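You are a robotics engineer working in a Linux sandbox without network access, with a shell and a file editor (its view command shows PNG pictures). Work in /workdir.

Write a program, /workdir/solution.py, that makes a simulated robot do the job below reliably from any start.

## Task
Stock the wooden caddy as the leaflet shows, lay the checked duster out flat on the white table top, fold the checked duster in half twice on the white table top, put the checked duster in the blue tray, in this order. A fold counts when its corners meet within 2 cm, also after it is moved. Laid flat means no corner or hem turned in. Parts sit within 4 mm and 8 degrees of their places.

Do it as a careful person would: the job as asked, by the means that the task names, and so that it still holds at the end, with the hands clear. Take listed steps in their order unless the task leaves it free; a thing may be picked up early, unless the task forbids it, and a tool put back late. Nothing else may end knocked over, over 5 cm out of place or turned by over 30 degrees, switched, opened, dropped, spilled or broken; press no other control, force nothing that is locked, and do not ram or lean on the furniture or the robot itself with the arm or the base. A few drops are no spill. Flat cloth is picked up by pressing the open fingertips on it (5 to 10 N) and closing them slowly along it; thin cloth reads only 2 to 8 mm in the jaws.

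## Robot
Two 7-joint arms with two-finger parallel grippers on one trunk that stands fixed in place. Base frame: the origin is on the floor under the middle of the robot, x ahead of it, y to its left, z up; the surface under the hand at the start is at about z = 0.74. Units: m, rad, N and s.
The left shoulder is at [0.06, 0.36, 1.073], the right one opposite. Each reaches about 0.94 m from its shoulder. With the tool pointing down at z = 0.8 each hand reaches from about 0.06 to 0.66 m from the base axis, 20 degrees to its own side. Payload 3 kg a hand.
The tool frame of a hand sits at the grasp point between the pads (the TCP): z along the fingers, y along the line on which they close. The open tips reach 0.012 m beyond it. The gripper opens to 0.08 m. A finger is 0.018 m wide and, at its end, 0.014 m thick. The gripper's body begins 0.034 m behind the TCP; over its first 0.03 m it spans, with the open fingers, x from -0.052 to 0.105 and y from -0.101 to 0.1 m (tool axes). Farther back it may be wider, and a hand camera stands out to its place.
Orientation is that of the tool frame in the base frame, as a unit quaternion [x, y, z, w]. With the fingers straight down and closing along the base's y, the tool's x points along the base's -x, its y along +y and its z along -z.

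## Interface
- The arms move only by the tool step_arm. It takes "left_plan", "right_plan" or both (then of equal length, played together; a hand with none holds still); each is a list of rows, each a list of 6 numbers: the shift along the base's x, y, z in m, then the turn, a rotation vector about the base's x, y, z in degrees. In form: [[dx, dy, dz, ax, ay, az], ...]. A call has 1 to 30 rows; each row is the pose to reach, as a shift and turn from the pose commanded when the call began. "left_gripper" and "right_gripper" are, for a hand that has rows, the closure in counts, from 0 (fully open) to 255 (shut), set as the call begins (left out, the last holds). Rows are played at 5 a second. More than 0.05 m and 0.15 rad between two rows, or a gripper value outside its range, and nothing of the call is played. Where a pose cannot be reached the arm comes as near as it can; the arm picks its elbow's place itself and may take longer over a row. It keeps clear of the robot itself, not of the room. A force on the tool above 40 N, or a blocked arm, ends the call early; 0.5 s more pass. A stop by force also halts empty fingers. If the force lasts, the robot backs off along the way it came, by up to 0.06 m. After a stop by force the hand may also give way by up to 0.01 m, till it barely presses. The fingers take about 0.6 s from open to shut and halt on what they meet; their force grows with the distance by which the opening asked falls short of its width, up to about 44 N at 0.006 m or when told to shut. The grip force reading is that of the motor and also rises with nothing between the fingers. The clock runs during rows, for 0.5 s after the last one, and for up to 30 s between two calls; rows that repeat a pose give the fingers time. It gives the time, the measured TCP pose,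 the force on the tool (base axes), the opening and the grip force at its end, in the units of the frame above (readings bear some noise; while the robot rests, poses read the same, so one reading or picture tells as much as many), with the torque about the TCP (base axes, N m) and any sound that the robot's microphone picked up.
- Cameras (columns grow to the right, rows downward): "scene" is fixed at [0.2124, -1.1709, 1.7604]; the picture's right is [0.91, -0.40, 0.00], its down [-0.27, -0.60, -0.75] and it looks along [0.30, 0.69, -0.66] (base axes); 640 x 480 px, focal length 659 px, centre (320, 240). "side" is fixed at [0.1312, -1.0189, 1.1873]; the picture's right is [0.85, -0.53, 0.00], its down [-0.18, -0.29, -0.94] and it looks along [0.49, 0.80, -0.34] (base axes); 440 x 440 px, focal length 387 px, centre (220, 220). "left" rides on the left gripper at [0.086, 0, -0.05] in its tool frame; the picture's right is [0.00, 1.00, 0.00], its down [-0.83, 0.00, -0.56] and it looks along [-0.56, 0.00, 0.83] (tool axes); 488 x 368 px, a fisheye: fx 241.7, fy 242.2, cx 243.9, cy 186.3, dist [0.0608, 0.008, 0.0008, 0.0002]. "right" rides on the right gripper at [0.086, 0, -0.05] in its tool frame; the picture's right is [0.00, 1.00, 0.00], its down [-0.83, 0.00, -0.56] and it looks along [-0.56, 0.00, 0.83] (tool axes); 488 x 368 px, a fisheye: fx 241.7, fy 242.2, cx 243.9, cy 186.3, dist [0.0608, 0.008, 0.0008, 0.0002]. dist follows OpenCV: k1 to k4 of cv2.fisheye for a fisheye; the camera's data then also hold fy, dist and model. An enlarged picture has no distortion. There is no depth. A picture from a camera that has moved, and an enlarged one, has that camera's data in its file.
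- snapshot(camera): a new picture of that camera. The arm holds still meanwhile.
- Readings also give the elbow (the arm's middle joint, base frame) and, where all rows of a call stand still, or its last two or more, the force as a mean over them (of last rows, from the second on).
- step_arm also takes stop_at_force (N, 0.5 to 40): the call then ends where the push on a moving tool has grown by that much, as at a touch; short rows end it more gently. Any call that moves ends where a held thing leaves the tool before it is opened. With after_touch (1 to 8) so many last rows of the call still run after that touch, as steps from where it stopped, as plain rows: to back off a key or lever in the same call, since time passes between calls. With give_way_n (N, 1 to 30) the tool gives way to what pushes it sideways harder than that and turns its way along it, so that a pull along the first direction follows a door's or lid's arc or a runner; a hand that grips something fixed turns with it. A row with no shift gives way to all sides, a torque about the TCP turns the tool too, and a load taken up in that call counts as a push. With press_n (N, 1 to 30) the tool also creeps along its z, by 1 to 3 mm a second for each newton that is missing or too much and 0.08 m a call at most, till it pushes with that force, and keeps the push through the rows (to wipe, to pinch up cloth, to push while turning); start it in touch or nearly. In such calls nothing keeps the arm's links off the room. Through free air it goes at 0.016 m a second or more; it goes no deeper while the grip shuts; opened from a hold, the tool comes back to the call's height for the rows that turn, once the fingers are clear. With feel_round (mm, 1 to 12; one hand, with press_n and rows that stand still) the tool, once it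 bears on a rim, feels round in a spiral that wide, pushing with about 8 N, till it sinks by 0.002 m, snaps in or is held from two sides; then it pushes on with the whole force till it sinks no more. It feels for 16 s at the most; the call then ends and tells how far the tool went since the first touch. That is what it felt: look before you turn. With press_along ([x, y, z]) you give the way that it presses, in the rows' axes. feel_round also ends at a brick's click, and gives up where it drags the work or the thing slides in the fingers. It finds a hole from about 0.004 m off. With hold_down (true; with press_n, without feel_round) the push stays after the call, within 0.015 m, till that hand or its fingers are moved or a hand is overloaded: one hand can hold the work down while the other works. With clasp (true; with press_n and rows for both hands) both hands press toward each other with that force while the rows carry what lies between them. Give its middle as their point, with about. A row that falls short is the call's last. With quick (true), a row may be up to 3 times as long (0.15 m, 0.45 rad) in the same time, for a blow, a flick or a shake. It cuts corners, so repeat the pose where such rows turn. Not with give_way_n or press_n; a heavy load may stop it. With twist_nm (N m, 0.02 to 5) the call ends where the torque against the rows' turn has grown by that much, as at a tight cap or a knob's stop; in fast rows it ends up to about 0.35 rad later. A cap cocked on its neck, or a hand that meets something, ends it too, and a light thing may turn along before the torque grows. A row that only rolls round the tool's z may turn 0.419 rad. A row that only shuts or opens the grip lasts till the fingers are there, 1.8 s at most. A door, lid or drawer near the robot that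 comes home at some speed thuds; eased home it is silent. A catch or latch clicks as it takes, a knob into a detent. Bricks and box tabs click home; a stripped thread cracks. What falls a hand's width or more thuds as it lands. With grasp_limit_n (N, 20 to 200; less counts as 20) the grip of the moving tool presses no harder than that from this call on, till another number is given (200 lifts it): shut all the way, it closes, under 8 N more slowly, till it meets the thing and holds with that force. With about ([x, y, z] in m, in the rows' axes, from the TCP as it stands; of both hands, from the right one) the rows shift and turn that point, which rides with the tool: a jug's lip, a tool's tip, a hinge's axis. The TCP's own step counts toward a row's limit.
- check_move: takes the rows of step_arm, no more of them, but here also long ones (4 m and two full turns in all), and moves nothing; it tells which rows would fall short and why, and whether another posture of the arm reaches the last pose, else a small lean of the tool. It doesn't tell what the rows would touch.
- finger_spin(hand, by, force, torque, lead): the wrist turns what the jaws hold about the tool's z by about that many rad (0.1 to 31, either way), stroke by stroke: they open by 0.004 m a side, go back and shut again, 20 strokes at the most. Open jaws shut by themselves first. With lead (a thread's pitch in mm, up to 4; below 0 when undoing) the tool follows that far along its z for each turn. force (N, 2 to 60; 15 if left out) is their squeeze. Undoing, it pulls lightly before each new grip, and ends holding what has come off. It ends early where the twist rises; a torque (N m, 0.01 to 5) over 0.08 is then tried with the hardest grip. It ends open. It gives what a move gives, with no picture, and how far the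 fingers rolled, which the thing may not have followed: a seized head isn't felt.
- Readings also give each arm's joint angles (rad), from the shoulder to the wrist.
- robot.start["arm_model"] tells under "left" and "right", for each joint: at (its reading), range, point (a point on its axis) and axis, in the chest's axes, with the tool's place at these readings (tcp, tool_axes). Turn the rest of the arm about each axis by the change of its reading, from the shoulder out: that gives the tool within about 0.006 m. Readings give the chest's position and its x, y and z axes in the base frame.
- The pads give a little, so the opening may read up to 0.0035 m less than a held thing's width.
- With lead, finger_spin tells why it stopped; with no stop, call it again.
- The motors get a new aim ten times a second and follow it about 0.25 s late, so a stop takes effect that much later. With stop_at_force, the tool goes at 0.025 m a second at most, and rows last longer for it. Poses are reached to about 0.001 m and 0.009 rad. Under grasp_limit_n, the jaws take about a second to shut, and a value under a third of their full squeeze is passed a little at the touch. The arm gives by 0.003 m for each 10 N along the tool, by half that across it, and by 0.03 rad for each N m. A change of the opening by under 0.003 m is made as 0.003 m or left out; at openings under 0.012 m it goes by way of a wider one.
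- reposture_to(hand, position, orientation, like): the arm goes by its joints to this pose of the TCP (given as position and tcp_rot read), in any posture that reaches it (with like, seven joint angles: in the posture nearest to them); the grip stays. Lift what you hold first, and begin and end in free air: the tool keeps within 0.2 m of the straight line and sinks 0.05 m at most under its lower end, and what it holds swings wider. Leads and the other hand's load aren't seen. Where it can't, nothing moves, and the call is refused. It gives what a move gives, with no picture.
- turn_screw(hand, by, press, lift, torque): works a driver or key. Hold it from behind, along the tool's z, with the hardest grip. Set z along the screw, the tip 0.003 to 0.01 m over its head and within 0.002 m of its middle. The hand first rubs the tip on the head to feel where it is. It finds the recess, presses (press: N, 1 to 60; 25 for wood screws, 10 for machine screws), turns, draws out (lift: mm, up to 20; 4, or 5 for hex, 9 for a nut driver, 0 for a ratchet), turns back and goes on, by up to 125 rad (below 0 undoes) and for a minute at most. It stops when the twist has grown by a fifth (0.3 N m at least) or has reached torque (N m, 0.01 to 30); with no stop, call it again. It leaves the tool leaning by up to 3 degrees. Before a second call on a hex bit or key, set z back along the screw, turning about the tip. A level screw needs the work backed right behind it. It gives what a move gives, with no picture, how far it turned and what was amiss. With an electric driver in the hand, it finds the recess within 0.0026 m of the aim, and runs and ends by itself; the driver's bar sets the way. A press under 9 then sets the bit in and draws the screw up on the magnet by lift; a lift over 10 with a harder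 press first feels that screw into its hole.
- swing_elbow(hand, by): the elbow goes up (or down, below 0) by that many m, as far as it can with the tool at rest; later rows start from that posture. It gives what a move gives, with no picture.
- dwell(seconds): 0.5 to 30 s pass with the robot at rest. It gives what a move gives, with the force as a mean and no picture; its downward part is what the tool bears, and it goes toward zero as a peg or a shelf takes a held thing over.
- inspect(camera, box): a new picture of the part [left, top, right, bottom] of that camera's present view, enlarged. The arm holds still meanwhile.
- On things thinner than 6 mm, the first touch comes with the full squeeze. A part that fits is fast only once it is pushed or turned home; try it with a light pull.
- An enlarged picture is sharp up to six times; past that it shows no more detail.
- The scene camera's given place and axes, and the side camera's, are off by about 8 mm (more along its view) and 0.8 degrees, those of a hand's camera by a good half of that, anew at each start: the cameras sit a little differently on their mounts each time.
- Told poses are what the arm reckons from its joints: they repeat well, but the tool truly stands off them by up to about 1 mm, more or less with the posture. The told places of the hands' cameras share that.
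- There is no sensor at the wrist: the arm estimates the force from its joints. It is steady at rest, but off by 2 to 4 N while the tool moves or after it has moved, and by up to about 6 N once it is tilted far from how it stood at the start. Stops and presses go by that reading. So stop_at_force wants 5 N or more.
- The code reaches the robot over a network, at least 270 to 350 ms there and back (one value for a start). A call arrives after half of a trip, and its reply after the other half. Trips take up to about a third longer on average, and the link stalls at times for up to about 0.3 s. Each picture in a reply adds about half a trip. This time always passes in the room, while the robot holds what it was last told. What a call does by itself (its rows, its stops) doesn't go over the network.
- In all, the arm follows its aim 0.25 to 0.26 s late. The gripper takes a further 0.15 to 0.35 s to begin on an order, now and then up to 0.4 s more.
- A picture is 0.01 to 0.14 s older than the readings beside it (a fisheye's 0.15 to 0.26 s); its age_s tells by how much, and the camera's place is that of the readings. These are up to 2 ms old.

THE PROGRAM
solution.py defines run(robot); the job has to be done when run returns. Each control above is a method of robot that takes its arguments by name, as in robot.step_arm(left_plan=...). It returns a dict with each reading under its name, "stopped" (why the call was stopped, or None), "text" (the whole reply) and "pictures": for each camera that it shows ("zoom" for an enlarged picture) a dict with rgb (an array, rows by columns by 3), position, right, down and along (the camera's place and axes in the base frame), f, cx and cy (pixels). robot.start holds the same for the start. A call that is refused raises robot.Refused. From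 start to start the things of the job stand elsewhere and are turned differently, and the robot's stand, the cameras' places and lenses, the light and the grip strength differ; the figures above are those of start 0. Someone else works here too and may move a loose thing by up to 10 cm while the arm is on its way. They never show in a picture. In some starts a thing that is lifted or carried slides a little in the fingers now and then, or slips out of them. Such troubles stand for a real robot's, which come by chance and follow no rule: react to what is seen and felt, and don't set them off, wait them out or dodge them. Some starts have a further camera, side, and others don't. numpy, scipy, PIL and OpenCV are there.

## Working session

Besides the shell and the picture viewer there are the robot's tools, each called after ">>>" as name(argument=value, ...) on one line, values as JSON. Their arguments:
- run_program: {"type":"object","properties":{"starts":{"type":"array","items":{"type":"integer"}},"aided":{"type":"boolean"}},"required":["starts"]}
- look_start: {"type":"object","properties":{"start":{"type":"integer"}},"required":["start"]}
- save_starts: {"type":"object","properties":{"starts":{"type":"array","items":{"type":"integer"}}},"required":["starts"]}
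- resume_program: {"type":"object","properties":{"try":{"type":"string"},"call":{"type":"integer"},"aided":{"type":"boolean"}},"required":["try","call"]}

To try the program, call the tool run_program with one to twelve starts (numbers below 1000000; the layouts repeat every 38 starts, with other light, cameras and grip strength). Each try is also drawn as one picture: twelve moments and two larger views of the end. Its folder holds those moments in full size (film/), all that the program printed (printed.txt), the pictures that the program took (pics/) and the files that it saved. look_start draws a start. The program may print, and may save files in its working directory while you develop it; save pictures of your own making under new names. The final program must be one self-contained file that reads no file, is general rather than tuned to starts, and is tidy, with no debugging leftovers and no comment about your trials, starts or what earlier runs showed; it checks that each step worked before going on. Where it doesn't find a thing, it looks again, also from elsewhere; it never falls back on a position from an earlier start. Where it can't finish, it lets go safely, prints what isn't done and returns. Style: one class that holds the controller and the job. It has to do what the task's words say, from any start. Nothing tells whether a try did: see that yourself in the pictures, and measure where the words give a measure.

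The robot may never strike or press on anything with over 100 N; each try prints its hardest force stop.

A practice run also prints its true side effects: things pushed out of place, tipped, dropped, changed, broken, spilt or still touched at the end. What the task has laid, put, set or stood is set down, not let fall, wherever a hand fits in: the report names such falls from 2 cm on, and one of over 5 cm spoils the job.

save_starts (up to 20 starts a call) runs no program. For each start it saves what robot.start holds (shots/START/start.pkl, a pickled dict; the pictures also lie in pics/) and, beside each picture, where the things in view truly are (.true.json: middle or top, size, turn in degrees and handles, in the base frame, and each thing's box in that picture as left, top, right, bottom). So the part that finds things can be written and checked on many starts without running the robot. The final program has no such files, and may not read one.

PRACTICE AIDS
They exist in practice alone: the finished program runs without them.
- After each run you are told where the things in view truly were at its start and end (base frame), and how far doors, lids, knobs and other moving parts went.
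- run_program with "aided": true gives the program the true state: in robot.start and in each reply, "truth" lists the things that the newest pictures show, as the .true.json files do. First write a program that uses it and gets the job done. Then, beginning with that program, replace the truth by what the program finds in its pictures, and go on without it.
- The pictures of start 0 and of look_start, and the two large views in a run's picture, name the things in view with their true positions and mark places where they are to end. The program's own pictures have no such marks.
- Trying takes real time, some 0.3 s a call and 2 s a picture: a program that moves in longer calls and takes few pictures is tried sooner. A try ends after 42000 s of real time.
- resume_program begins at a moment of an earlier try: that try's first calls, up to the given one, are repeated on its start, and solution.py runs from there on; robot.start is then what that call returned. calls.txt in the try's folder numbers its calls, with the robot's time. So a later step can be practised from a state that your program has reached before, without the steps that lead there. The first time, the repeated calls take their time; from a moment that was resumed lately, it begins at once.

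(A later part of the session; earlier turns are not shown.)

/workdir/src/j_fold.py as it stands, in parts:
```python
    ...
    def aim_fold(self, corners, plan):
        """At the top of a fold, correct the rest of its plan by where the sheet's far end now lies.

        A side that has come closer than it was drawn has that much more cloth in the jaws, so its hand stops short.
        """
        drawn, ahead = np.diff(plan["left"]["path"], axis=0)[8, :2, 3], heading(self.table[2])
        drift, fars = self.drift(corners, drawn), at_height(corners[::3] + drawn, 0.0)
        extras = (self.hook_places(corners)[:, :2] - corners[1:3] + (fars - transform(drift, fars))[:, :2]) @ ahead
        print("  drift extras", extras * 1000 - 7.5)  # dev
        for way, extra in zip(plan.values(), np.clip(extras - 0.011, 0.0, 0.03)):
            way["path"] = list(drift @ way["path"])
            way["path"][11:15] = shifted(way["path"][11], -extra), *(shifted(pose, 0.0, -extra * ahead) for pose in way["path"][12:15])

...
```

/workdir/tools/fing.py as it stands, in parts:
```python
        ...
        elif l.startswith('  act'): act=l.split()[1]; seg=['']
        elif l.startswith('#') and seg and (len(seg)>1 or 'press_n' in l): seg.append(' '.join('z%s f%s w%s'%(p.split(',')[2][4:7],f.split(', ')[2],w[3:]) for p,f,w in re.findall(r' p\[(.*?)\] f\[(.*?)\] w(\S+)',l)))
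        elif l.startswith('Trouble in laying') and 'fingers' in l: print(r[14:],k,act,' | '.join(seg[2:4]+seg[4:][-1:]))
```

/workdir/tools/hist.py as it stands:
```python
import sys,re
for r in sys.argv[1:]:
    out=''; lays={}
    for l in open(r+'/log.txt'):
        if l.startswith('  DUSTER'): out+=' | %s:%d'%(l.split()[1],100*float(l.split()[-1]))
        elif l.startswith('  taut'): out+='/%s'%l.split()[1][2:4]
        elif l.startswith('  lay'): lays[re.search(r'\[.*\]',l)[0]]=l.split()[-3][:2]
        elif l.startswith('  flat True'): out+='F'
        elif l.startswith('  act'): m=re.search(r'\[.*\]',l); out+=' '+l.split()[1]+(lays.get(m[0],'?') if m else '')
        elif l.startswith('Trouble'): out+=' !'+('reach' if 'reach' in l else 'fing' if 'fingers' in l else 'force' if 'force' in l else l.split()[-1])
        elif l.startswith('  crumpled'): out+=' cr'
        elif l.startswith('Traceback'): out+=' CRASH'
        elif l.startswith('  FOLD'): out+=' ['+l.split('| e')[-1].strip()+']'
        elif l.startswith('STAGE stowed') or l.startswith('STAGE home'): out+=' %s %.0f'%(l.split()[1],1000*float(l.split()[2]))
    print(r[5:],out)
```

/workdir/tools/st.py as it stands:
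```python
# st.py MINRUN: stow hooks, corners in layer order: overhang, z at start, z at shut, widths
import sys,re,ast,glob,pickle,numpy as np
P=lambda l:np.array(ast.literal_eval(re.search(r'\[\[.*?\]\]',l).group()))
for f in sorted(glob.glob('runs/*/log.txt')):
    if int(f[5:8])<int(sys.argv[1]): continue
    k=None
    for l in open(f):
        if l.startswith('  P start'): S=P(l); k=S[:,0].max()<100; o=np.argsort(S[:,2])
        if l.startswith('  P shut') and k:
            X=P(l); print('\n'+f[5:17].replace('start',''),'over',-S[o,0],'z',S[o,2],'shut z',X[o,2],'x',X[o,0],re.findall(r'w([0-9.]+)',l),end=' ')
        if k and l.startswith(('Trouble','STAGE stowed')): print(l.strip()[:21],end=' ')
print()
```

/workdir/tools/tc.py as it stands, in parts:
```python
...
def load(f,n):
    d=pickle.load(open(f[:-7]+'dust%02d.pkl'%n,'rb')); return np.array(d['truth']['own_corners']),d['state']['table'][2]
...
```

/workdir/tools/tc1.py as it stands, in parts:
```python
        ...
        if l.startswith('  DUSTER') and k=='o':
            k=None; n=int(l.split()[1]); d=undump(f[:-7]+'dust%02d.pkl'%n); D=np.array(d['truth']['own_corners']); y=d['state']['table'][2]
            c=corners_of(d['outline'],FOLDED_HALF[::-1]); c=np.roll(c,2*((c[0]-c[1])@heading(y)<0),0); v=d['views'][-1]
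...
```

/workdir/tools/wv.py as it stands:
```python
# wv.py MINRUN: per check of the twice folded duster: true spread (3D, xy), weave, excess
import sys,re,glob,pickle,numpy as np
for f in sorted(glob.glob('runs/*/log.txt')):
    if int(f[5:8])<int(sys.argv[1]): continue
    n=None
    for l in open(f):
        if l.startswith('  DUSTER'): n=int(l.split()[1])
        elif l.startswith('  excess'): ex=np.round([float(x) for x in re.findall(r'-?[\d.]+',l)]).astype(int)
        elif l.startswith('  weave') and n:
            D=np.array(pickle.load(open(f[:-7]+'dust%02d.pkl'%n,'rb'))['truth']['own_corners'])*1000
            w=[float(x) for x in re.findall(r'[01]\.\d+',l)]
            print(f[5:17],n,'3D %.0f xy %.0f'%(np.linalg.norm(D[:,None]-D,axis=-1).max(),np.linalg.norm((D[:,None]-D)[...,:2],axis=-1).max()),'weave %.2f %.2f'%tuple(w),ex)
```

```bash
cd /workdir; python3 tools/hist.py runs/120* | cut -c1-420; python3 tools/ly.py 120; python3 tools/st.py 120
```

```text
120_start277  !seat | 1:21 tr | 2:22 H0.9in/37 | 3:27 tr | 4:38 H1.3in !bare/46 | 5:42 H1.0in !bare/33 | 6:76 W3.1ou/34 | 7:81 sl | 8:99F | 9:99 | 10:99 | 11:97 | 12:98 | 13:50 | 14:51 | 15:51 | 16:27 | 17:27 | 18:27 | 19:26 | 20:26 | 21:26 | 22:26 | 23:26 stowed 15 home 15
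120_start283  !one | 1:16 H1.2in/32 | 2:43 H1.0in/33 | 3:54 H2.1in/21 | 4:86 W2.8ou/23 | 5:82 sl | 6:94 W2.9ou/35 | 7:78 sl | 8:90 W2.5ou/22 | 9:83 sl | 10:95 W2.9ou/34 | 11:77 sl | 12:91 W2.2ou/22 | 13:83 sl | 14:95 W3.4ou/35 | 15:75 sl | 16:100F | 17:100 | 18:100 | 19:100 | 20:51 | 21:51 | 22:51 | 23:26 | 24:26 | 25:26 | 26:26 | 27:27 | 28:27 !missed | 29:26 !missed | 30:26 | 31:26 !missed !taken | 32:26 tr | 33:24
120_start284  !one !one | 1:19 tr | 2:22 H0.9in/28 | 3:41 H1.7in/36 | 4:60 H2.1in/19 | 5:76 W3.0ou/35 | 6:81 sl | 7:98F | 8:98 | 9:98 | 10:100 | 11:99 | 12:50 | 13:50 | 14:51 | 15:51 | 16:27 | 17:27 !meet | 18:27 tr | 19:20 tr !repinch | 20:20 tr | 21:35 H0.8in/26 | 22:46 H0.9in/24 | 23:43 H2.2in/23 | 24:69 H2.3in/21 | 25:78 W2.4ou/27 | 26:74 sl | 27:92 W2.8ou/34 | 28:78 sl | 29:99F | 30:99 | 31:99 | 32:100 | 33:100 
120_start285  | 1:17 tr | 2:35 H1.1in !bare/44 | 3:51 H1.3in/24 | 4:85 W2.8ou/24 | 5:87 sl | 6:99F | 7:99 | 8:99 | 9:98 | 10:51 | 11:51 | 12:51 | 13:26 | 14:26 | 15:26 | 16:27 | 17:27 | 18:27 | 19:27 stowed 20 home 20
120_start286  !fing !one !one !one !fing
120_start287  | 1:18 tr | 2:31 H1.1in !bare !repinch/33 | 3:64 H2.2in/20 | 4:56 H1.2in/25 | 5:65 H1.5in/16 | 6:64 H1.5in/16 | 7:61 H1.5in/17 | 8:66 H1.3in/16 | 9:61 H1.3in/16 | 10:64 H1.5in/35 | 11:87 W3.2ou/35 | 12:82 sl | 13:100F | 14:100 | 15:100 | 16:100 | 17:99 | 18:50 | 19:50 | 20:51 | 21:51 | 22:26 | 23:26 | 24:26 | 25:26 | 26:26 | 27:26 | 28:26 | 29:26 stowed 10 home 11
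120_start288  | 1:27 H1.1in/30 | 2:75 W3.1ou/34 | 3:82 sl | 4:100F | 5:100 | 6:99 | 7:100 | 8:51 | 9:51 | 10:51 | 11:26 | 12:26 | 13:26 | 14:26 | 15:26 | 16:26 | 17:26 | 18:26 stowed 16 home 16
120_start289  | 1:17 H1.1on/27 | 2:32 H0.8on !repinch/28 | 3:34 H1.1on/28 | 4:40 H0.9on/25 | 5:84 W2.8ou/24 | 6:81 sl | 7:100F | 8:100 | 9:100 | 10:98 | 11:51 | 12:51 | 13:51 | 14:50 | 15:26 | 16:26 | 17:26 | 18:26 | 19:26 | 20:26 | 21:26 | 22:26 !] | 23:26 | 24:26 stowed 12 home 11
120_start290  !one | 1:22 tr | 2:36 H1.6in/16 | 3:53 H1.1in/31 !reach | 4:69 sl | 5:72 W2.4ou/24 | 6:64 sl | 7:92 W3.4ou/35 | 8:72 sl | 9:100F | 10:100 | 11:100 | 12:99 | 13:52 | 14:52 | 15:51 | 16:26 | 17:26 | 18:26 | 19:27 | 20:27 | 21:26 | 22:26 stowed 10 home 10
120_start291  !fing !] | 1:14 tr | 2:36 H1.2in/36 | 3:61 H2.2in/22 | 4:81 W3.0ou/34 | 5:82 sl | 6:100F | 7:100 | 8:100 | 9:99 | 10:51 | 11:51 | 12:51 | 13:26 | 14:26 | 15:26 | 16:26 | 17:27 | 18:27 !missed | 19:26 | 20:26 !missed | 21:26 !missed !taken | 22:26 tr | 23:22 tr | 24:25 H1.0in/19 | 25:47 H1.3in/24 | 26:60 H1.5in/24 | 27:78 W1.8ou/27 | 28:80 sl | 29:94 W4.2ou/25 | 30:83 sl | 31:100F | 32:100 | 33:100 | 34:
120_start292  | 1:18 tr | 2:36 H1.1in/32 | 3:75 W3.1ou/35 | 4:82 sl | 5:100F | 6:100 | 7:100 | 8:99 | 9:99 | 10:51 | 11:51 | 12:51 | 13:51 | 14:26 | 15:26 | 16:26 | 17:26 | 18:27 | 19:27 | 20:26 | 21:26 | 22:26 stowed 11 home 11
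120_start293  | 1:15 tr | 2:36 H1.0in !bare/22 | 3:38 H1.4in/28 | 4:46 H1.1in/30 | 5:49 H1.1in/30 | 6:52 H1.4in !repinch !fing | 7:50 H1.5in/16 | 8:57 H2.3in/27 | 9:81 H2.1in/17 | 10:78 W1.5ou/25 | 11:66 sl | 12:83 H2.0in/16 | 13:97 sl | 14:97 W3.1ou/25 | 15:88 sl | 16:100F | 17:100 | 18:100 | 19:100 | 20:51 | 21:51 | 22:51 | 23:51 | 24:27 | 25:27 !meet | 26:27 tr | 27:21 tr !repinch | 28:20 H0.8in !repinch !fing | 2

120_277 u  2  10   0 v  0  -7  -1 z  1  3  5 10 <13> | u  1  13   4 v -1  -7  -1 z  5  6  9 13 <15>
120_283 u  6  14  10 v -5   0  -3 z  1  2  3  8 <14>
120_284 u  1   9  -5 v -1   1   4 z  1  3  4  7 <14>
120_285 u  1  -4 -13 v -6   5   5 z  1  2  4  7 <18> | u  2  -4 -13 v -5   5   8 z  5  8  8 10 <20>
120_287 u  1   6   2 v  0   0  -4 z  1  3  4 10 <10> | u  0   5   1 v -2  -1  -4 z  5  7  9 14 <10>
120_288 u  0   7  -1 v -2  -3  -8 z  2  3  5 16 <16> | u  6   9   1 v -3  -5  -8 z  5  6  7 19 <16>
120_289 u -2  -4 -12 v -3   8   6 z  1  4  5  6 <15> | u -1  -3  -4 v -7   5   2 z  8  9 10 12 <12>
120_290 u  3   7   5 v -4  -2  -5 z  1  2  4  9 <10> | u  6   8   4 v -6  -4  -2 z  5  5 10 13 <10>
120_291 u  2  12   3 v  0  -1  -1 z  2  4  5 14 <13>
120_291 u -1  -8 -16 v -3  -1  -7 z  2  5  6 13 <20>
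120_292 u  2   9   3 v -3   1  -4 z  1  2  7  9 <11> | u  6   8   5 v -5   0  -3 z  5  6 12 13 <11>
120_293 u  3  -1 -11 v  0  -1   5 z  1  4  6  6 <15>
fold2 mean [[0.0, 1.1, 4.5, -2.5], [0.0, -2.4, 0.2, -1.5], [1.1, 2.7, 4.9, 9.6]] sd [[0.0, 1.5, 5.2, 6.7], [0.0, 2.0, 4.5, 4.9], [0.3, 0.7, 1.0, 3.0]]
turn mean [[0.0, -0.4, -0.5, -0.6], [0.0, -0.1, 0.0, -0.1], [-0.6, -0.6, -0.3, -0.1]] sd [[0.0, 0.4, 0.5, 0.7], [0.0, 0.4, 0.6, 0.6], [1.0, 1.0, 1.0, 0.3]]
stow mean [[0.0, 2.1, 1.2, 2.9], [0.0, -1.7, -1.1, 0.4], [4.9, 4.6, 4.7, 4.0]] sd [[0.0, 2.1, 1.1, 2.6], [0.0, 1.2, 1.0, 2.1], [2.2, 1.7, 1.3, 1.3]]
end mean [[0.0, 2.8, 5.2, -0.3], [0.0, -4.2, -0.9, -1.2], [5.4, 6.7, 9.3, 13.4]] sd [[0.0, 2.7, 5.7, 6.1], [0.0, 2.1, 4.3, 4.8], [1.0, 1.3, 1.5, 2.6]]

120_277 over [ 4  6 14  4] z [ 1  2  6 10] shut z [28 35 45 42] x [17 15 14 15] ['4.2', '4.2'] STAGE stowed 0.015394 
120_283 over [ 0  5 13  9] z [1 2 3 8] shut z [ 1 30 44 44] x [-2 17 14 15] ['3.2', '3.5'] Trouble hook missed 
120_283 over [ 1  5 16 15] z [ 1  2  2 10] shut z [ 1 29 44 45] x [ 1 17 13 14] ['3.2', '3.5'] Trouble hook missed 
120_283 over [16  0  4 15] z [ 0  1  2 10] shut z [46 23 31 48] x [13 19 17 14] ['3.2', '3.8'] Trouble hook missed Trouble with the dust 
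120_285 over [14 14 10  0] z [0 2 3 7] shut z [34 39 37 33] x [16 15 16 18] ['3.9', '4.1'] STAGE stowed 0.020099 
120_287 over [ 7  7 12  8] z [ 1  3  4 10] shut z [27 31 39 39] x [18 17 16 16] ['4.2', '4.2'] STAGE stowed 0.009899 
120_288 over [ 4  5 12  3] z [ 2  3  4 16] shut z [29 37 46 45] x [16 15 14 14] ['4.3', '4.2'] STAGE stowed 0.016124 
120_289 over [17 14 13  4] z [-2  1  3  5] shut z [37 43 46 46] x [15 14 14 15] ['4.0', '4.7'] STAGE stowed 0.012041 
120_290 over [ 9 12 16 12] z [1 2 5 9] shut z [30 38 45 46] x [17 16 15 15] ['4.2', '4.2'] STAGE stowed 0.009949 
120_291 over [ 2  3 13  5] z [ 2  3  4 14] shut z [ 8 32 46 46] x [-4 16 12 13] ['3.6', '3.2'] Trouble hook missed 
120_291 over [ 6  7 19 15] z [ 4  5  6 14] shut z [29 37 50 51] x [16 15 10 15] ['3.2', '4.0'] Trouble hook missed 
120_291 over [ 5  9 19 15] z [ 5  6  7 16] shut z [26 34 49 50] x [17 15 11 15] ['3.0', '3.6'] Trouble hook missed Trouble with the dust Trouble with the dust 
120_292 over [ 6  8 15  9] z [1 2 7 9] shut z [29 38 47 47] x [17 16 14 15] ['4.2', '4.2'] STAGE stowed 0.010677 
```

```bash
cd /workdir; cat > tools/f2.py <<'E'
# f2.py MINRUN: fold 2, the open side, layer-ordered
import sys,re,ast,glob,pickle,numpy as np
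P=lambda l:np.array(ast.literal_eval(re.search(r'\[\[.*?\]\]',l).group()))
H=lambda l,h:np.array(re.search(h+r' \[(.*?)\]',l[l.index(']]'):]).group(1).split(),float)
R=[]
for f in sorted(glob.glob('runs/*/log.txt')):
    if int(f[5:8])<int(sys.argv[1]): continue
    k=None; d={}
    for l in open(f):
        if l.startswith('  DUSTER'):
            n=int(l.split()[1])
        if l.startswith('  P start'):
            S=P(l); k=250<S[:,0].max()<360; d={'n':n}
        if k and l.startswith('  P '): d[l.split()[1]]=l
        if k and l.startswith('  drift extras'): d['ex']=l[15:].strip()
        if k and l.startswith('  weave') and 'over' in d:
            def C(n):
                x=pickle.load(open(f[:-7]+'dust%02d.pkl'%n,'rb')); t=x['state']['table']; D=np.array(x['truth']['own_corners'])[:,:2]-t[:2]
                return np.c_[D@[np.cos(t[2]),np.sin(t[2])]+0.352,D@[-np.sin(t[2]),np.cos(t[2])]]*1000
            X=C(d['n']); o=np.lexsort((-X[:,1],X[:,0]>100)); E=C(n)[o]
            S,T,A,O=[P(d[t]) for t in('start','shut','apex','over')]; a=np.argsort(S[:2,2]); 
            e=E[a,0]-E[2:,0].mean(); h=H(d['over'],'l')
            R.append((e.mean(),'%s over %3d%4d bite%3d%3d w%s far: shut%3d apex%4d over%4d end%4d | hand-far%4d tip-hand%3d%3d z%3d%3d | end%4d%4d  ex %s'%(f[5:17].replace('start',''),*-S[a,0],*T[a,2]-21,re.findall(r'w([0-9.]+)',d['shut'])[0],(T-S)[2:,0].mean(),(A-S)[2:,0].mean(),(O-A)[2:,0].mean(),E[2:,0].mean()-O[2:,0].mean(),h[0]-O[2:,0].mean(),*O[a,0]-h[0],*O[a,2],*e,np.round(np.array(d['ex'].strip('[]').split(),float)))))
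            k=None
for _,s in sorted(R): print(s)
E
python3 tools/f2.py 116
```

```text
118_270 over   8  -1 bite 11 10 w2.7 far: shut -4 apex -33 over   3 end   0 | hand-far -28 tip-hand  0  2 z 23 22 | end -12 -11  ex [13. 28.]
120_291 over  11   5 bite 13 13 w2.8 far: shut -1 apex -36 over   4 end   4 | hand-far -32 tip-hand -1  0 z 28 27 | end -15  -7  ex [18. 25.]
118_281 over   7   3 bite 11 13 w2.7 far: shut -2 apex -29 over   1 end   1 | hand-far -27 tip-hand  1  1 z 24 25 | end -13  -6  ex [12. 29.]
120_285 over   7   6 bite 12 16 w2.6 far: shut -3 apex -38 over   0 end   5 | hand-far -30 tip-hand -2 -1 z 28 31 | end -14  -5  ex [21.  3.]
120_293 over  10   7 bite 14 19 w2.7 far: shut -7 apex -31 over   7 end   1 | hand-far -34 tip-hand  0  1 z 28 32 | end -12  -2  ex [16. 23.]
120_289 over   8   8 bite 10 15 w2.5 far: shut -1 apex -63 over   9 end   0 | hand-far -32 tip-hand  0  1 z 26 31 | end -11  -3  ex [9. 5.]
118_278 over  11   4 bite 11 15 w2.6 far: shut -6 apex -34 over   5 end   0 | hand-far -34 tip-hand  0  1 z 27 30 | end -12  -2  ex [18. 18.]
118_266 over   9   3 bite 15 15 w2.6 far: shut -5 apex -39 over  -9 end   0 | hand-far -21 tip-hand -2  0 z 27 27 | end  -6  -4  ex [22.  5.]
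118_267 over   7   9 bite 16 24 w2.8 far: shut-13 apex -38 over   1 end   0 | hand-far -33 tip-hand  0  0 z 29 36 | end  -8   0  ex [20. 14.]
118_278 over  10   6 bite 15 17 w2.6 far: shut -3 apex -24 over   3 end   6 | hand-far -21 tip-hand  0  0 z 31 32 | end -14   7  ex [6. 7.]
118_281 over   9   8 bite 13 17 w2.7 far: shut -2 apex -25 over   8 end  -8 | hand-far -26 tip-hand  0  1 z 29 32 | end -10   3  ex [ 7. -0.]
117_268 over  11   6 bite 13 16 w2.4 far: shut -4 apex -32 over  -2 end   0 | hand-far -29 tip-hand -2  0 z 28 31 | end  -7   1  ex [18.  1.]
118_274 over  11   4 bite 16 16 w3.0 far: shut -6 apex -32 over  -4 end   0 | hand-far -21 tip-hand  0  1 z 28 27 | end  -1   0  ex [13. 13.]
120_284 over   5   9 bite  8 15 w2.6 far: shut -1 apex -22 over   7 end   1 | hand-far -22 tip-hand  0  1 z 24 31 | end  -5   8  ex [3. 1.]
118_279 over  10   4 bite 14 16 w2.6 far: shut -3 apex -29 over   0 end   0 | hand-far -17 tip-hand  0  1 z 27 28 | end   1   2  ex [10. 20.]
120_288 over  12   8 bite -5 27 w3.5 far: shut -9 apex -28 over   9 end   0 | hand-far -30 tip-hand -1  0 z  9 40 | end  -2   6  ex [11. 18.]
118_280 over   6  10 bite 13 11 w2.6 far: shut -1 apex -18 over   2 end   0 | hand-far -14 tip-hand  2  1 z 24 23 | end   4   0  ex [-1. 16.]
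118_252 over   9   5 bite 14 14 w2.6 far: shut -2 apex -61 over  -3 end   1 | hand-far -14 tip-hand  0  1 z 27 26 | end   0   4  ex [ 3. 14.]
116_268 over  14  14 bite 18 36 w2.8 far: shut-21 apex -39 over   4 end  -1 | hand-far -45 tip-hand -1 31 z 31 18 | end  -1   6  ex [26. 16.]
120_287 over   9   6 bite 16 18 w2.7 far: shut -7 apex -33 over   1 end   3 | hand-far -21 tip-hand  0  1 z 31 32 | end   1   5  ex [13.  2.]
120_277 over  11   9 bite 14 17 w2.6 far: shut  0 apex -17 over   4 end   1 | hand-far -21 tip-hand  0  0 z 29 32 | end   0   8  ex [2. 7.]
120_290 over   7   2 bite 11 11 w2.7 far: shut -1 apex -62 over  -1 end   0 | hand-far -12 tip-hand -1  0 z 22 21 | end   3   5  ex [2. 4.]
120_292 over   9   6 bite 12 15 w2.5 far: shut -1 apex -19 over   0 end   0 | hand-far -14 tip-hand  0  1 z 26 29 | end   1   8  ex [ 1. 15.]
118_275 over  10   4 bite 12 14 w2.5 far: shut  0 apex -20 over   3 end   4 | hand-far -13 tip-hand -1  0 z 25 28 | end   3   9  ex [4. 0.]
120_291 over  10   7 bite 12 15 w2.4 far: shut  0 apex -21 over   2 end   4 | hand-far -15 tip-hand -1  0 z 28 31 | end   2  10  ex [2. 7.]
120_283 over  10   5 bite 13 15 w2.4 far: shut -2 apex -21 over   7 end   2 | hand-far -19 tip-hand  0  1 z 29 31 | end   6  11  ex [2. 2.]
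```

```bash
cd /workdir; cat > tools/f1.py <<'E'
# f1.py MINRUN: fold 1 per side
import sys,re,ast,glob,pickle,numpy as np
P=lambda l:np.array(ast.literal_eval(re.search(r'\[\[.*?\]\]',l).group()))
H=lambda l,h:np.array(re.search(h+r' \[(.*?)\]',l[l.index(']]'):]).group(1).split(),float)
R=[]
for f in sorted(glob.glob('runs/*/log.txt')):
    if int(f[5:8])<int(sys.argv[1]): continue
    k=None; d={}
    for l in open(f):
        if l.startswith('  DUSTER'):
            n=int(l.split()[1])
            if k and 'over' in d: d['m']=d.get('m',0)+1
        if l.startswith('  P start'):
            S=P(l); k=360<S[:,0].max(); d={'n':n}
        if k and l.startswith('  P '): d[l.split()[1]]=l
        if k and l.startswith('  drift extras'): d['ex']=l[15:].strip()
        if k and d.get('m')==2:
            def C(n):
                x=pickle.load(open(f[:-7]+'dust%02d.pkl'%n,'rb')); t=x['state']['table']; D=np.array(x['truth']['own_corners'])[:,:2]-t[:2]
                return np.c_[D@[np.cos(t[2]),np.sin(t[2])]+0.352,D@[-np.sin(t[2]),np.cos(t[2])]]*1000
            X=C(d['n']); o=np.lexsort((-X[:,1],X[:,0]>100)); E=C(n)[o]
            S,T,A,O=[P(d[t]) for t in('start','shut','apex','over')]; ex=np.array(d['ex'].strip('[]').split(),float)
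            for i in (0,1):
                e=E[i]-E[i+2]; h=H(d['over'],'lr'[i]); c=np.clip(ex[i]+7.5-float(sys.argv[2]),0,30)
                R.append((i*100+ex[i],'%s %s over%3d bite%3d far: shut%3d over%4d | hand-far%4d z%3d | end%4d%4d raw%4d ex%3d'%(f[5:17].replace('start',''),'lr'[i],-S[i,0],T[i,2]-21,(T-S)[2+i,0],(O-A)[2+i,0],h[0]-O[2+i,0],h[2],*e,e[0]+c,ex[i])))
            k=None
for _,s in sorted(R): print(s)
E
python3 tools/f1.py 118 11
```

```text
120_293 l over  8 bite 16 far: shut  0 over   6 | hand-far -20 z 10 | end  -4  -3 raw  -4 ex -2
120_290 l over  6 bite 12 far: shut  0 over   0 | hand-far -12 z 10 | end   1  -5 raw   1 ex -1
120_283 l over  6 bite 11 far: shut -2 over   0 | hand-far -13 z 10 | end   2  -5 raw   2 ex -1
118_275 l over  8 bite 11 far: shut  0 over   1 | hand-far -15 z 10 | end   0  -6 raw   0 ex -1
118_281 l over  1 bite  2 far: shut  1 over   9 | hand-far -17 z 10 | end  -4  -4 raw  -4 ex  0
120_285 l over  9 bite 13 far: shut  0 over   0 | hand-far -12 z 10 | end   1   0 raw   1 ex  0
120_292 l over  7 bite 12 far: shut -3 over  -1 | hand-far  -9 z 10 | end   5  -3 raw   5 ex  0
120_277 l over  4 bite 13 far: shut -2 over   7 | hand-far -20 z 10 | end  -5  -1 raw  -5 ex  0
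118_274 l over  8 bite 15 far: shut  0 over   0 | hand-far  -9 z  9 | end   5  -6 raw   5 ex  0
120_291 l over  6 bite 15 far: shut  0 over   0 | hand-far -12 z 10 | end   1  -2 raw   1 ex  0
120_284 l over  5 bite 10 far: shut  0 over  27 | hand-far -37 z 10 | end -23  -2 raw -23 ex  0
118_267 l over  5 bite 14 far: shut  0 over   2 | hand-far  -8 z 10 | end   3   0 raw   3 ex  0
118_252 l over  3 bite 13 far: shut  0 over   1 | hand-far -12 z 10 | end   0  -4 raw   0 ex  0
120_284 l over  7 bite 15 far: shut  0 over   0 | hand-far -15 z 10 | end  -1   3 raw  -1 ex  2
118_278 l over  6 bite 14 far: shut  0 over  -2 | hand-far -12 z 10 | end   3  -4 raw   4 ex  4
118_266 l over  7 bite 15 far: shut -2 over   1 | hand-far -14 z  9 | end   1  -6 raw   2 ex  4
118_281 l over  5 bite 13 far: shut  0 over  -3 | hand-far -11 z 11 | end   0   0 raw   2 ex  6
118_278 l over 10 bite 20 far: shut -7 over   6 | hand-far -19 z 11 | end  11  -7 raw  16 ex  8
120_291 l over  8 bite 18 far: shut -4 over   3 | hand-far -19 z 10 | end   6  -8 raw  12 ex  9
118_279 l over  8 bite 19 far: shut-12 over   2 | hand-far -15 z 10 | end  12  -6 raw  19 ex 10
120_287 l over  5 bite 23 far: shut -8 over   3 | hand-far -22 z 10 | end   6  -4 raw  15 ex 13
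118_270 l over  7 bite 19 far: shut -9 over  -1 | hand-far -19 z 11 | end   6  -8 raw  17 ex 14
120_288 l over 10 bite 18 far: shut -6 over   1 | hand-far -19 z 10 | end   9  -3 raw  20 ex 14
118_280 l over 11 bite 18 far: shut -7 over  -6 | hand-far -20 z 11 | end   9  -4 raw  21 ex 15
120_289 l over  8 bite 17 far: shut-17 over  -1 | hand-far -26 z 11 | end   0   1 raw  15 ex 18
120_289 r over  7 bite 14 far: shut  0 over   7 | hand-far -19 z 10 | end  -4   1 raw  -4 ex-14
118_274 r over  5 bite 13 far: shut  0 over   7 | hand-far -18 z 10 | end  -6  -3 raw  -6 ex -3
120_285 r over 11 bite 17 far: shut  0 over   9 | hand-far -26 z 10 | end -10  -6 raw -10 ex -3
118_270 r over 11 bite 16 far: shut -2 over   4 | hand-far -17 z 10 | end  -2  -4 raw  -2 ex -2
118_275 r over  4 bite  7 far: shut  0 over   7 | hand-far -18 z 10 | end  -6  -5 raw  -6 ex -2
120_291 r over  7 bite 10 far: shut -3 over   2 | hand-far -16 z 10 | end  -3   0 raw  -3 ex -2
120_288 r over  7 bite 15 far: shut -2 over   6 | hand-far -17 z  9 | end  -2  -3 raw  -2 ex -1
120_284 r over  7 bite 11 far: shut  0 over   6 | hand-far -16 z 10 | end  -2  -1 raw  -2 ex  0
118_278 r over  7 bite 13 far: shut  0 over   8 | hand-far -20 z 10 | end  -7  -4 raw  -7 ex  0
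118_252 r over  4 bite 10 far: shut  0 over   3 | hand-far -17 z  9 | end  -5  -3 raw  -5 ex  0
118_281 r over  4 bite 16 far: shut  0 over  13 | hand-far -25 z 10 | end -10  -2 raw -10 ex  0
118_267 r over  5 bite 12 far: shut  0 over   2 | hand-far -14 z 10 | end   0   0 raw   0 ex  0
120_284 r over  9 bite 14 far: shut  0 over  20 | hand-far -35 z 10 | end -21  -3 raw -21 ex  2
118_281 r over  7 bite 10 far: shut  0 over   5 | hand-far -20 z 10 | end  -6  -2 raw  -6 ex  2
120_291 r over  7 bite 15 far: shut  0 over   1 | hand-far -15 z 10 | end   0  -1 raw   0 ex  3
118_280 r over 12 bite 19 far: shut -2 over  18 | hand-far -34 z 10 | end  -5  -2 raw  -5 ex  3
118_279 r over  7 bite 17 far: shut -1 over   6 | hand-far -18 z 11 | end   4  -5 raw  10 ex  8
118_278 r over  7 bite 16 far: shut -6 over   4 | hand-far -24 z 11 | end   0  -3 raw   6 ex 10
120_292 r over  8 bite 17 far: shut -5 over   7 | hand-far -26 z 10 | end  -1   0 raw   5 ex 10
120_287 r over  8 bite 17 far: shut -3 over   7 | hand-far -26 z 11 | end   0  -1 raw   6 ex 11
120_290 r over  7 bite 17 far: shut -5 over   6 | hand-far -26 z 10 | end  -3  -2 raw   4 ex 11
118_266 r over 10 bite 18 far: shut -4 over   4 | hand-far -26 z 10 | end  -3  -3 raw   6 ex 12
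120_283 r over  9 bite 17 far: shut -7 over   0 | hand-far -24 z 10 | end  -5  -2 raw   4 ex 13
120_293 r over 10 bite 16 far: shut -3 over  -6 | hand-far -21 z 10 | end  -2  -2 raw   8 ex 14
120_277 r over  7 bite 17 far: shut -6 over   3 | hand-far -27 z 11 | end   0   0 raw  11 ex 14
```

```bash
cd /workdir; python3 tools/hist.py runs/120_start28[34] runs/120_start29[13] | cut -c400-900; python3 tools/wv.py 118 2>&1 | tail -45; grep -n "def stripes_along" -A16 src/b_geometry.py | cut -d- -f2-
```

```text
en | 32:26 tr | 33:24 H2.0in/16 | 34:27 tr | 35:33 H1.2in/34 | 36:43 H1.4in/16 | 37:56 H2.3in/27 | 38:79 W2.4ou/27 | 39:76 sl | 40:92 W3.1ou/31 | 41:76 sl | 42:92 W2.9ou/25 | 43:86
99 | 32:100 | 33:100 !stopped | 34:100 | 35:53 | 36:53 | 37:54 !missed | 38:53 | 39:53 | 40:26 | 41:26 | 42:26 | 43:26 !belong | 44:26 tr | 45:21
32:100 | 33:100 | 34:96 | 35:96 | 36:96 !belong | 37:96 H3.1in/34 | 38:98F | 39:98 | 40:98 | 41:99 | 42:99 | 43:50 | 44:50 | 45:50 | 46:27 | 47:27 !meet | 48:27 tr | 49:21
in !repinch !fing | 29:16 tr | 30:31 H1.0in/30 | 31:61 H3.0in/34 | 32:89 W3.0ou/35 | 33:82 sl | 34:98F | 35:98 | 36:98 | 37:100 | 38:100
118_start252 23 3D 8 xy 7 weave 0.95 0.95 [4 0 5 7]
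118_start252 31 3D 19 xy 18 weave 0.90 0.90 [-1  8  7  0]
118_start266 20 3D 13 xy 10 weave 0.97 0.97 [7 5 1 2]
118_start266 26 3D 14 xy 13 weave 0.96 0.96 [1 0 7 6]
118_start267 15 3D 17 xy 12 weave 0.87 0.87 [2 1 2 7]
118_start267 20 3D 17 xy 10 weave 0.90 0.90 [-1  7 -1  0]
118_start270 16 3D 18 xy 17 weave 0.95 0.95 [3 0 8 6]
118_start270 21 3D 19 xy 19 weave 0.92 0.92 [ 7  8  8 -5]
118_start274 19 3D 11 xy 7 weave 0.97 0.97 [3 7 2 2]
118_start274 25 3D 9 xy 5 weave 0.92 0.92 [ 1 -1 -1  9]
118_start275 15 3D 14 xy 13 weave 0.93 0.93 [3 1 7 8]
118_start275 20 3D 13 xy 13 weave 0.97 0.97 [8 7 4 0]
118_start278 16 3D 23 xy 22 weave 0.47 0.47 [ 6 -1  4  9]
118_start278 32 3D 14 xy 13 weave 0.84 0.84 [2 1 4 6]
118_start278 38 3D 11 xy 10 weave 0.94 0.94 [ 2  5  0 -1]
118_start279 16 3D 16 xy 16 weave 0.95 0.95 [ 5  6 -1  1]
118_start279 22 3D 14 xy 12 weave 0.94 0.94 [-4  1  7  2]
118_start280 15 3D 9 xy 8 weave 0.95 0.95 [4 2 5 5]
118_start280 21 3D 10 xy 9 weave 0.96 0.96 [4 6 4 2]
118_start281 17 3D 16 xy 16 weave 0.94 0.94 [ 6 -1  7 10]
118_start281 44 3D 18 xy 16 weave 0.87 0.87 [6 6 4 1]
120_start277 17 3D 13 xy 12 weave 0.88 0.88 [ 4 -1  5  9]
120_start277 23 3D 15 xy 15 weave 0.88 0.88 [8 9 3 0]
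120_start283 24 3D 14 xy 14 weave 0.96 0.96 [ 3 10  5  0]
120_start284 17 3D 14 xy 14 weave 0.82 0.82 [6 8 4 2]
120_start285 14 3D 18 xy 18 weave 0.86 0.86 [1 6 3 5]
120_start285 19 3D 20 xy 20 weave 0.83 0.83 [4 9 3 6]
120_start287 23 3D 10 xy 6 weave 0.93 0.93 [4 6 4 2]
120_start287 29 3D 10 xy 5 weave 0.98 0.98 [6 8 3 0]
120_start288 12 3D 16 xy 10 weave 0.94 0.94 [3 2 4 5]
120_start288 18 3D 16 xy 10 weave 0.96 0.96 [ 7  6 -1  1]
120_start289 16 3D 15 xy 14 weave 0.85 0.85 [5 3 1 7]
120_start289 24 3D 12 xy 12 weave 0.92 0.92 [-2  8  5  1]
120_start290 17 3D 10 xy 8 weave 0.93 0.93 [3 2 4 6]
120_start290 22 3D 10 xy 9 weave 0.95 0.95 [6 7 0 1]
120_start291 14 3D 13 xy 12 weave 0.95 0.95 [4 0 5 9]
120_start291 47 3D 20 xy 17 weave 0.74 0.74 [3 0 3 7]
120_start292 15 3D 11 xy 9 weave 0.93 0.93 [3 1 5 7]
120_start292 22 3D 11 xy 8 weave 0.95 0.95 [5 7 3 1]
120_start293 25 3D 15 xy 15 weave 0.80 0.80 [3 6 3 2]
312:def stripes_along(view, start, end):
    """The duster's stripes about a line, as a complex number.

    Its size, up to about 1, tells how well they run along the line, and its angle where a red one lies to the left.
    """
    offsets = CHECK * np.arange(-7.5, 8) / 8
    points = np.linspace(start, end, 40) + offsets[:, None, None] * unit(leftward(end - start))
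    tones = np.nan_to_num(redness(sample(view, at_height(points, TABLE_Z + 0.004))))
    return (tones.mean(1) * np.exp(2j * np.pi * offsets / CHECK)).mean() / (0.45 * tones.std() + 1e-6)


def hems_of(outline, marks):
    """The stretches of hem in an outline: their points, and at which of their two ends they meet another squarely."""
    kinds = np.round(ndimage.median_filter(marks, 21, mode="wrap")).clip(-1, 1)
    square, cut = np.zeros(len(outline), bool), 0
    for tip in tips_of(outline):
        cut = length(outline - tip[:2]).argmin()
```

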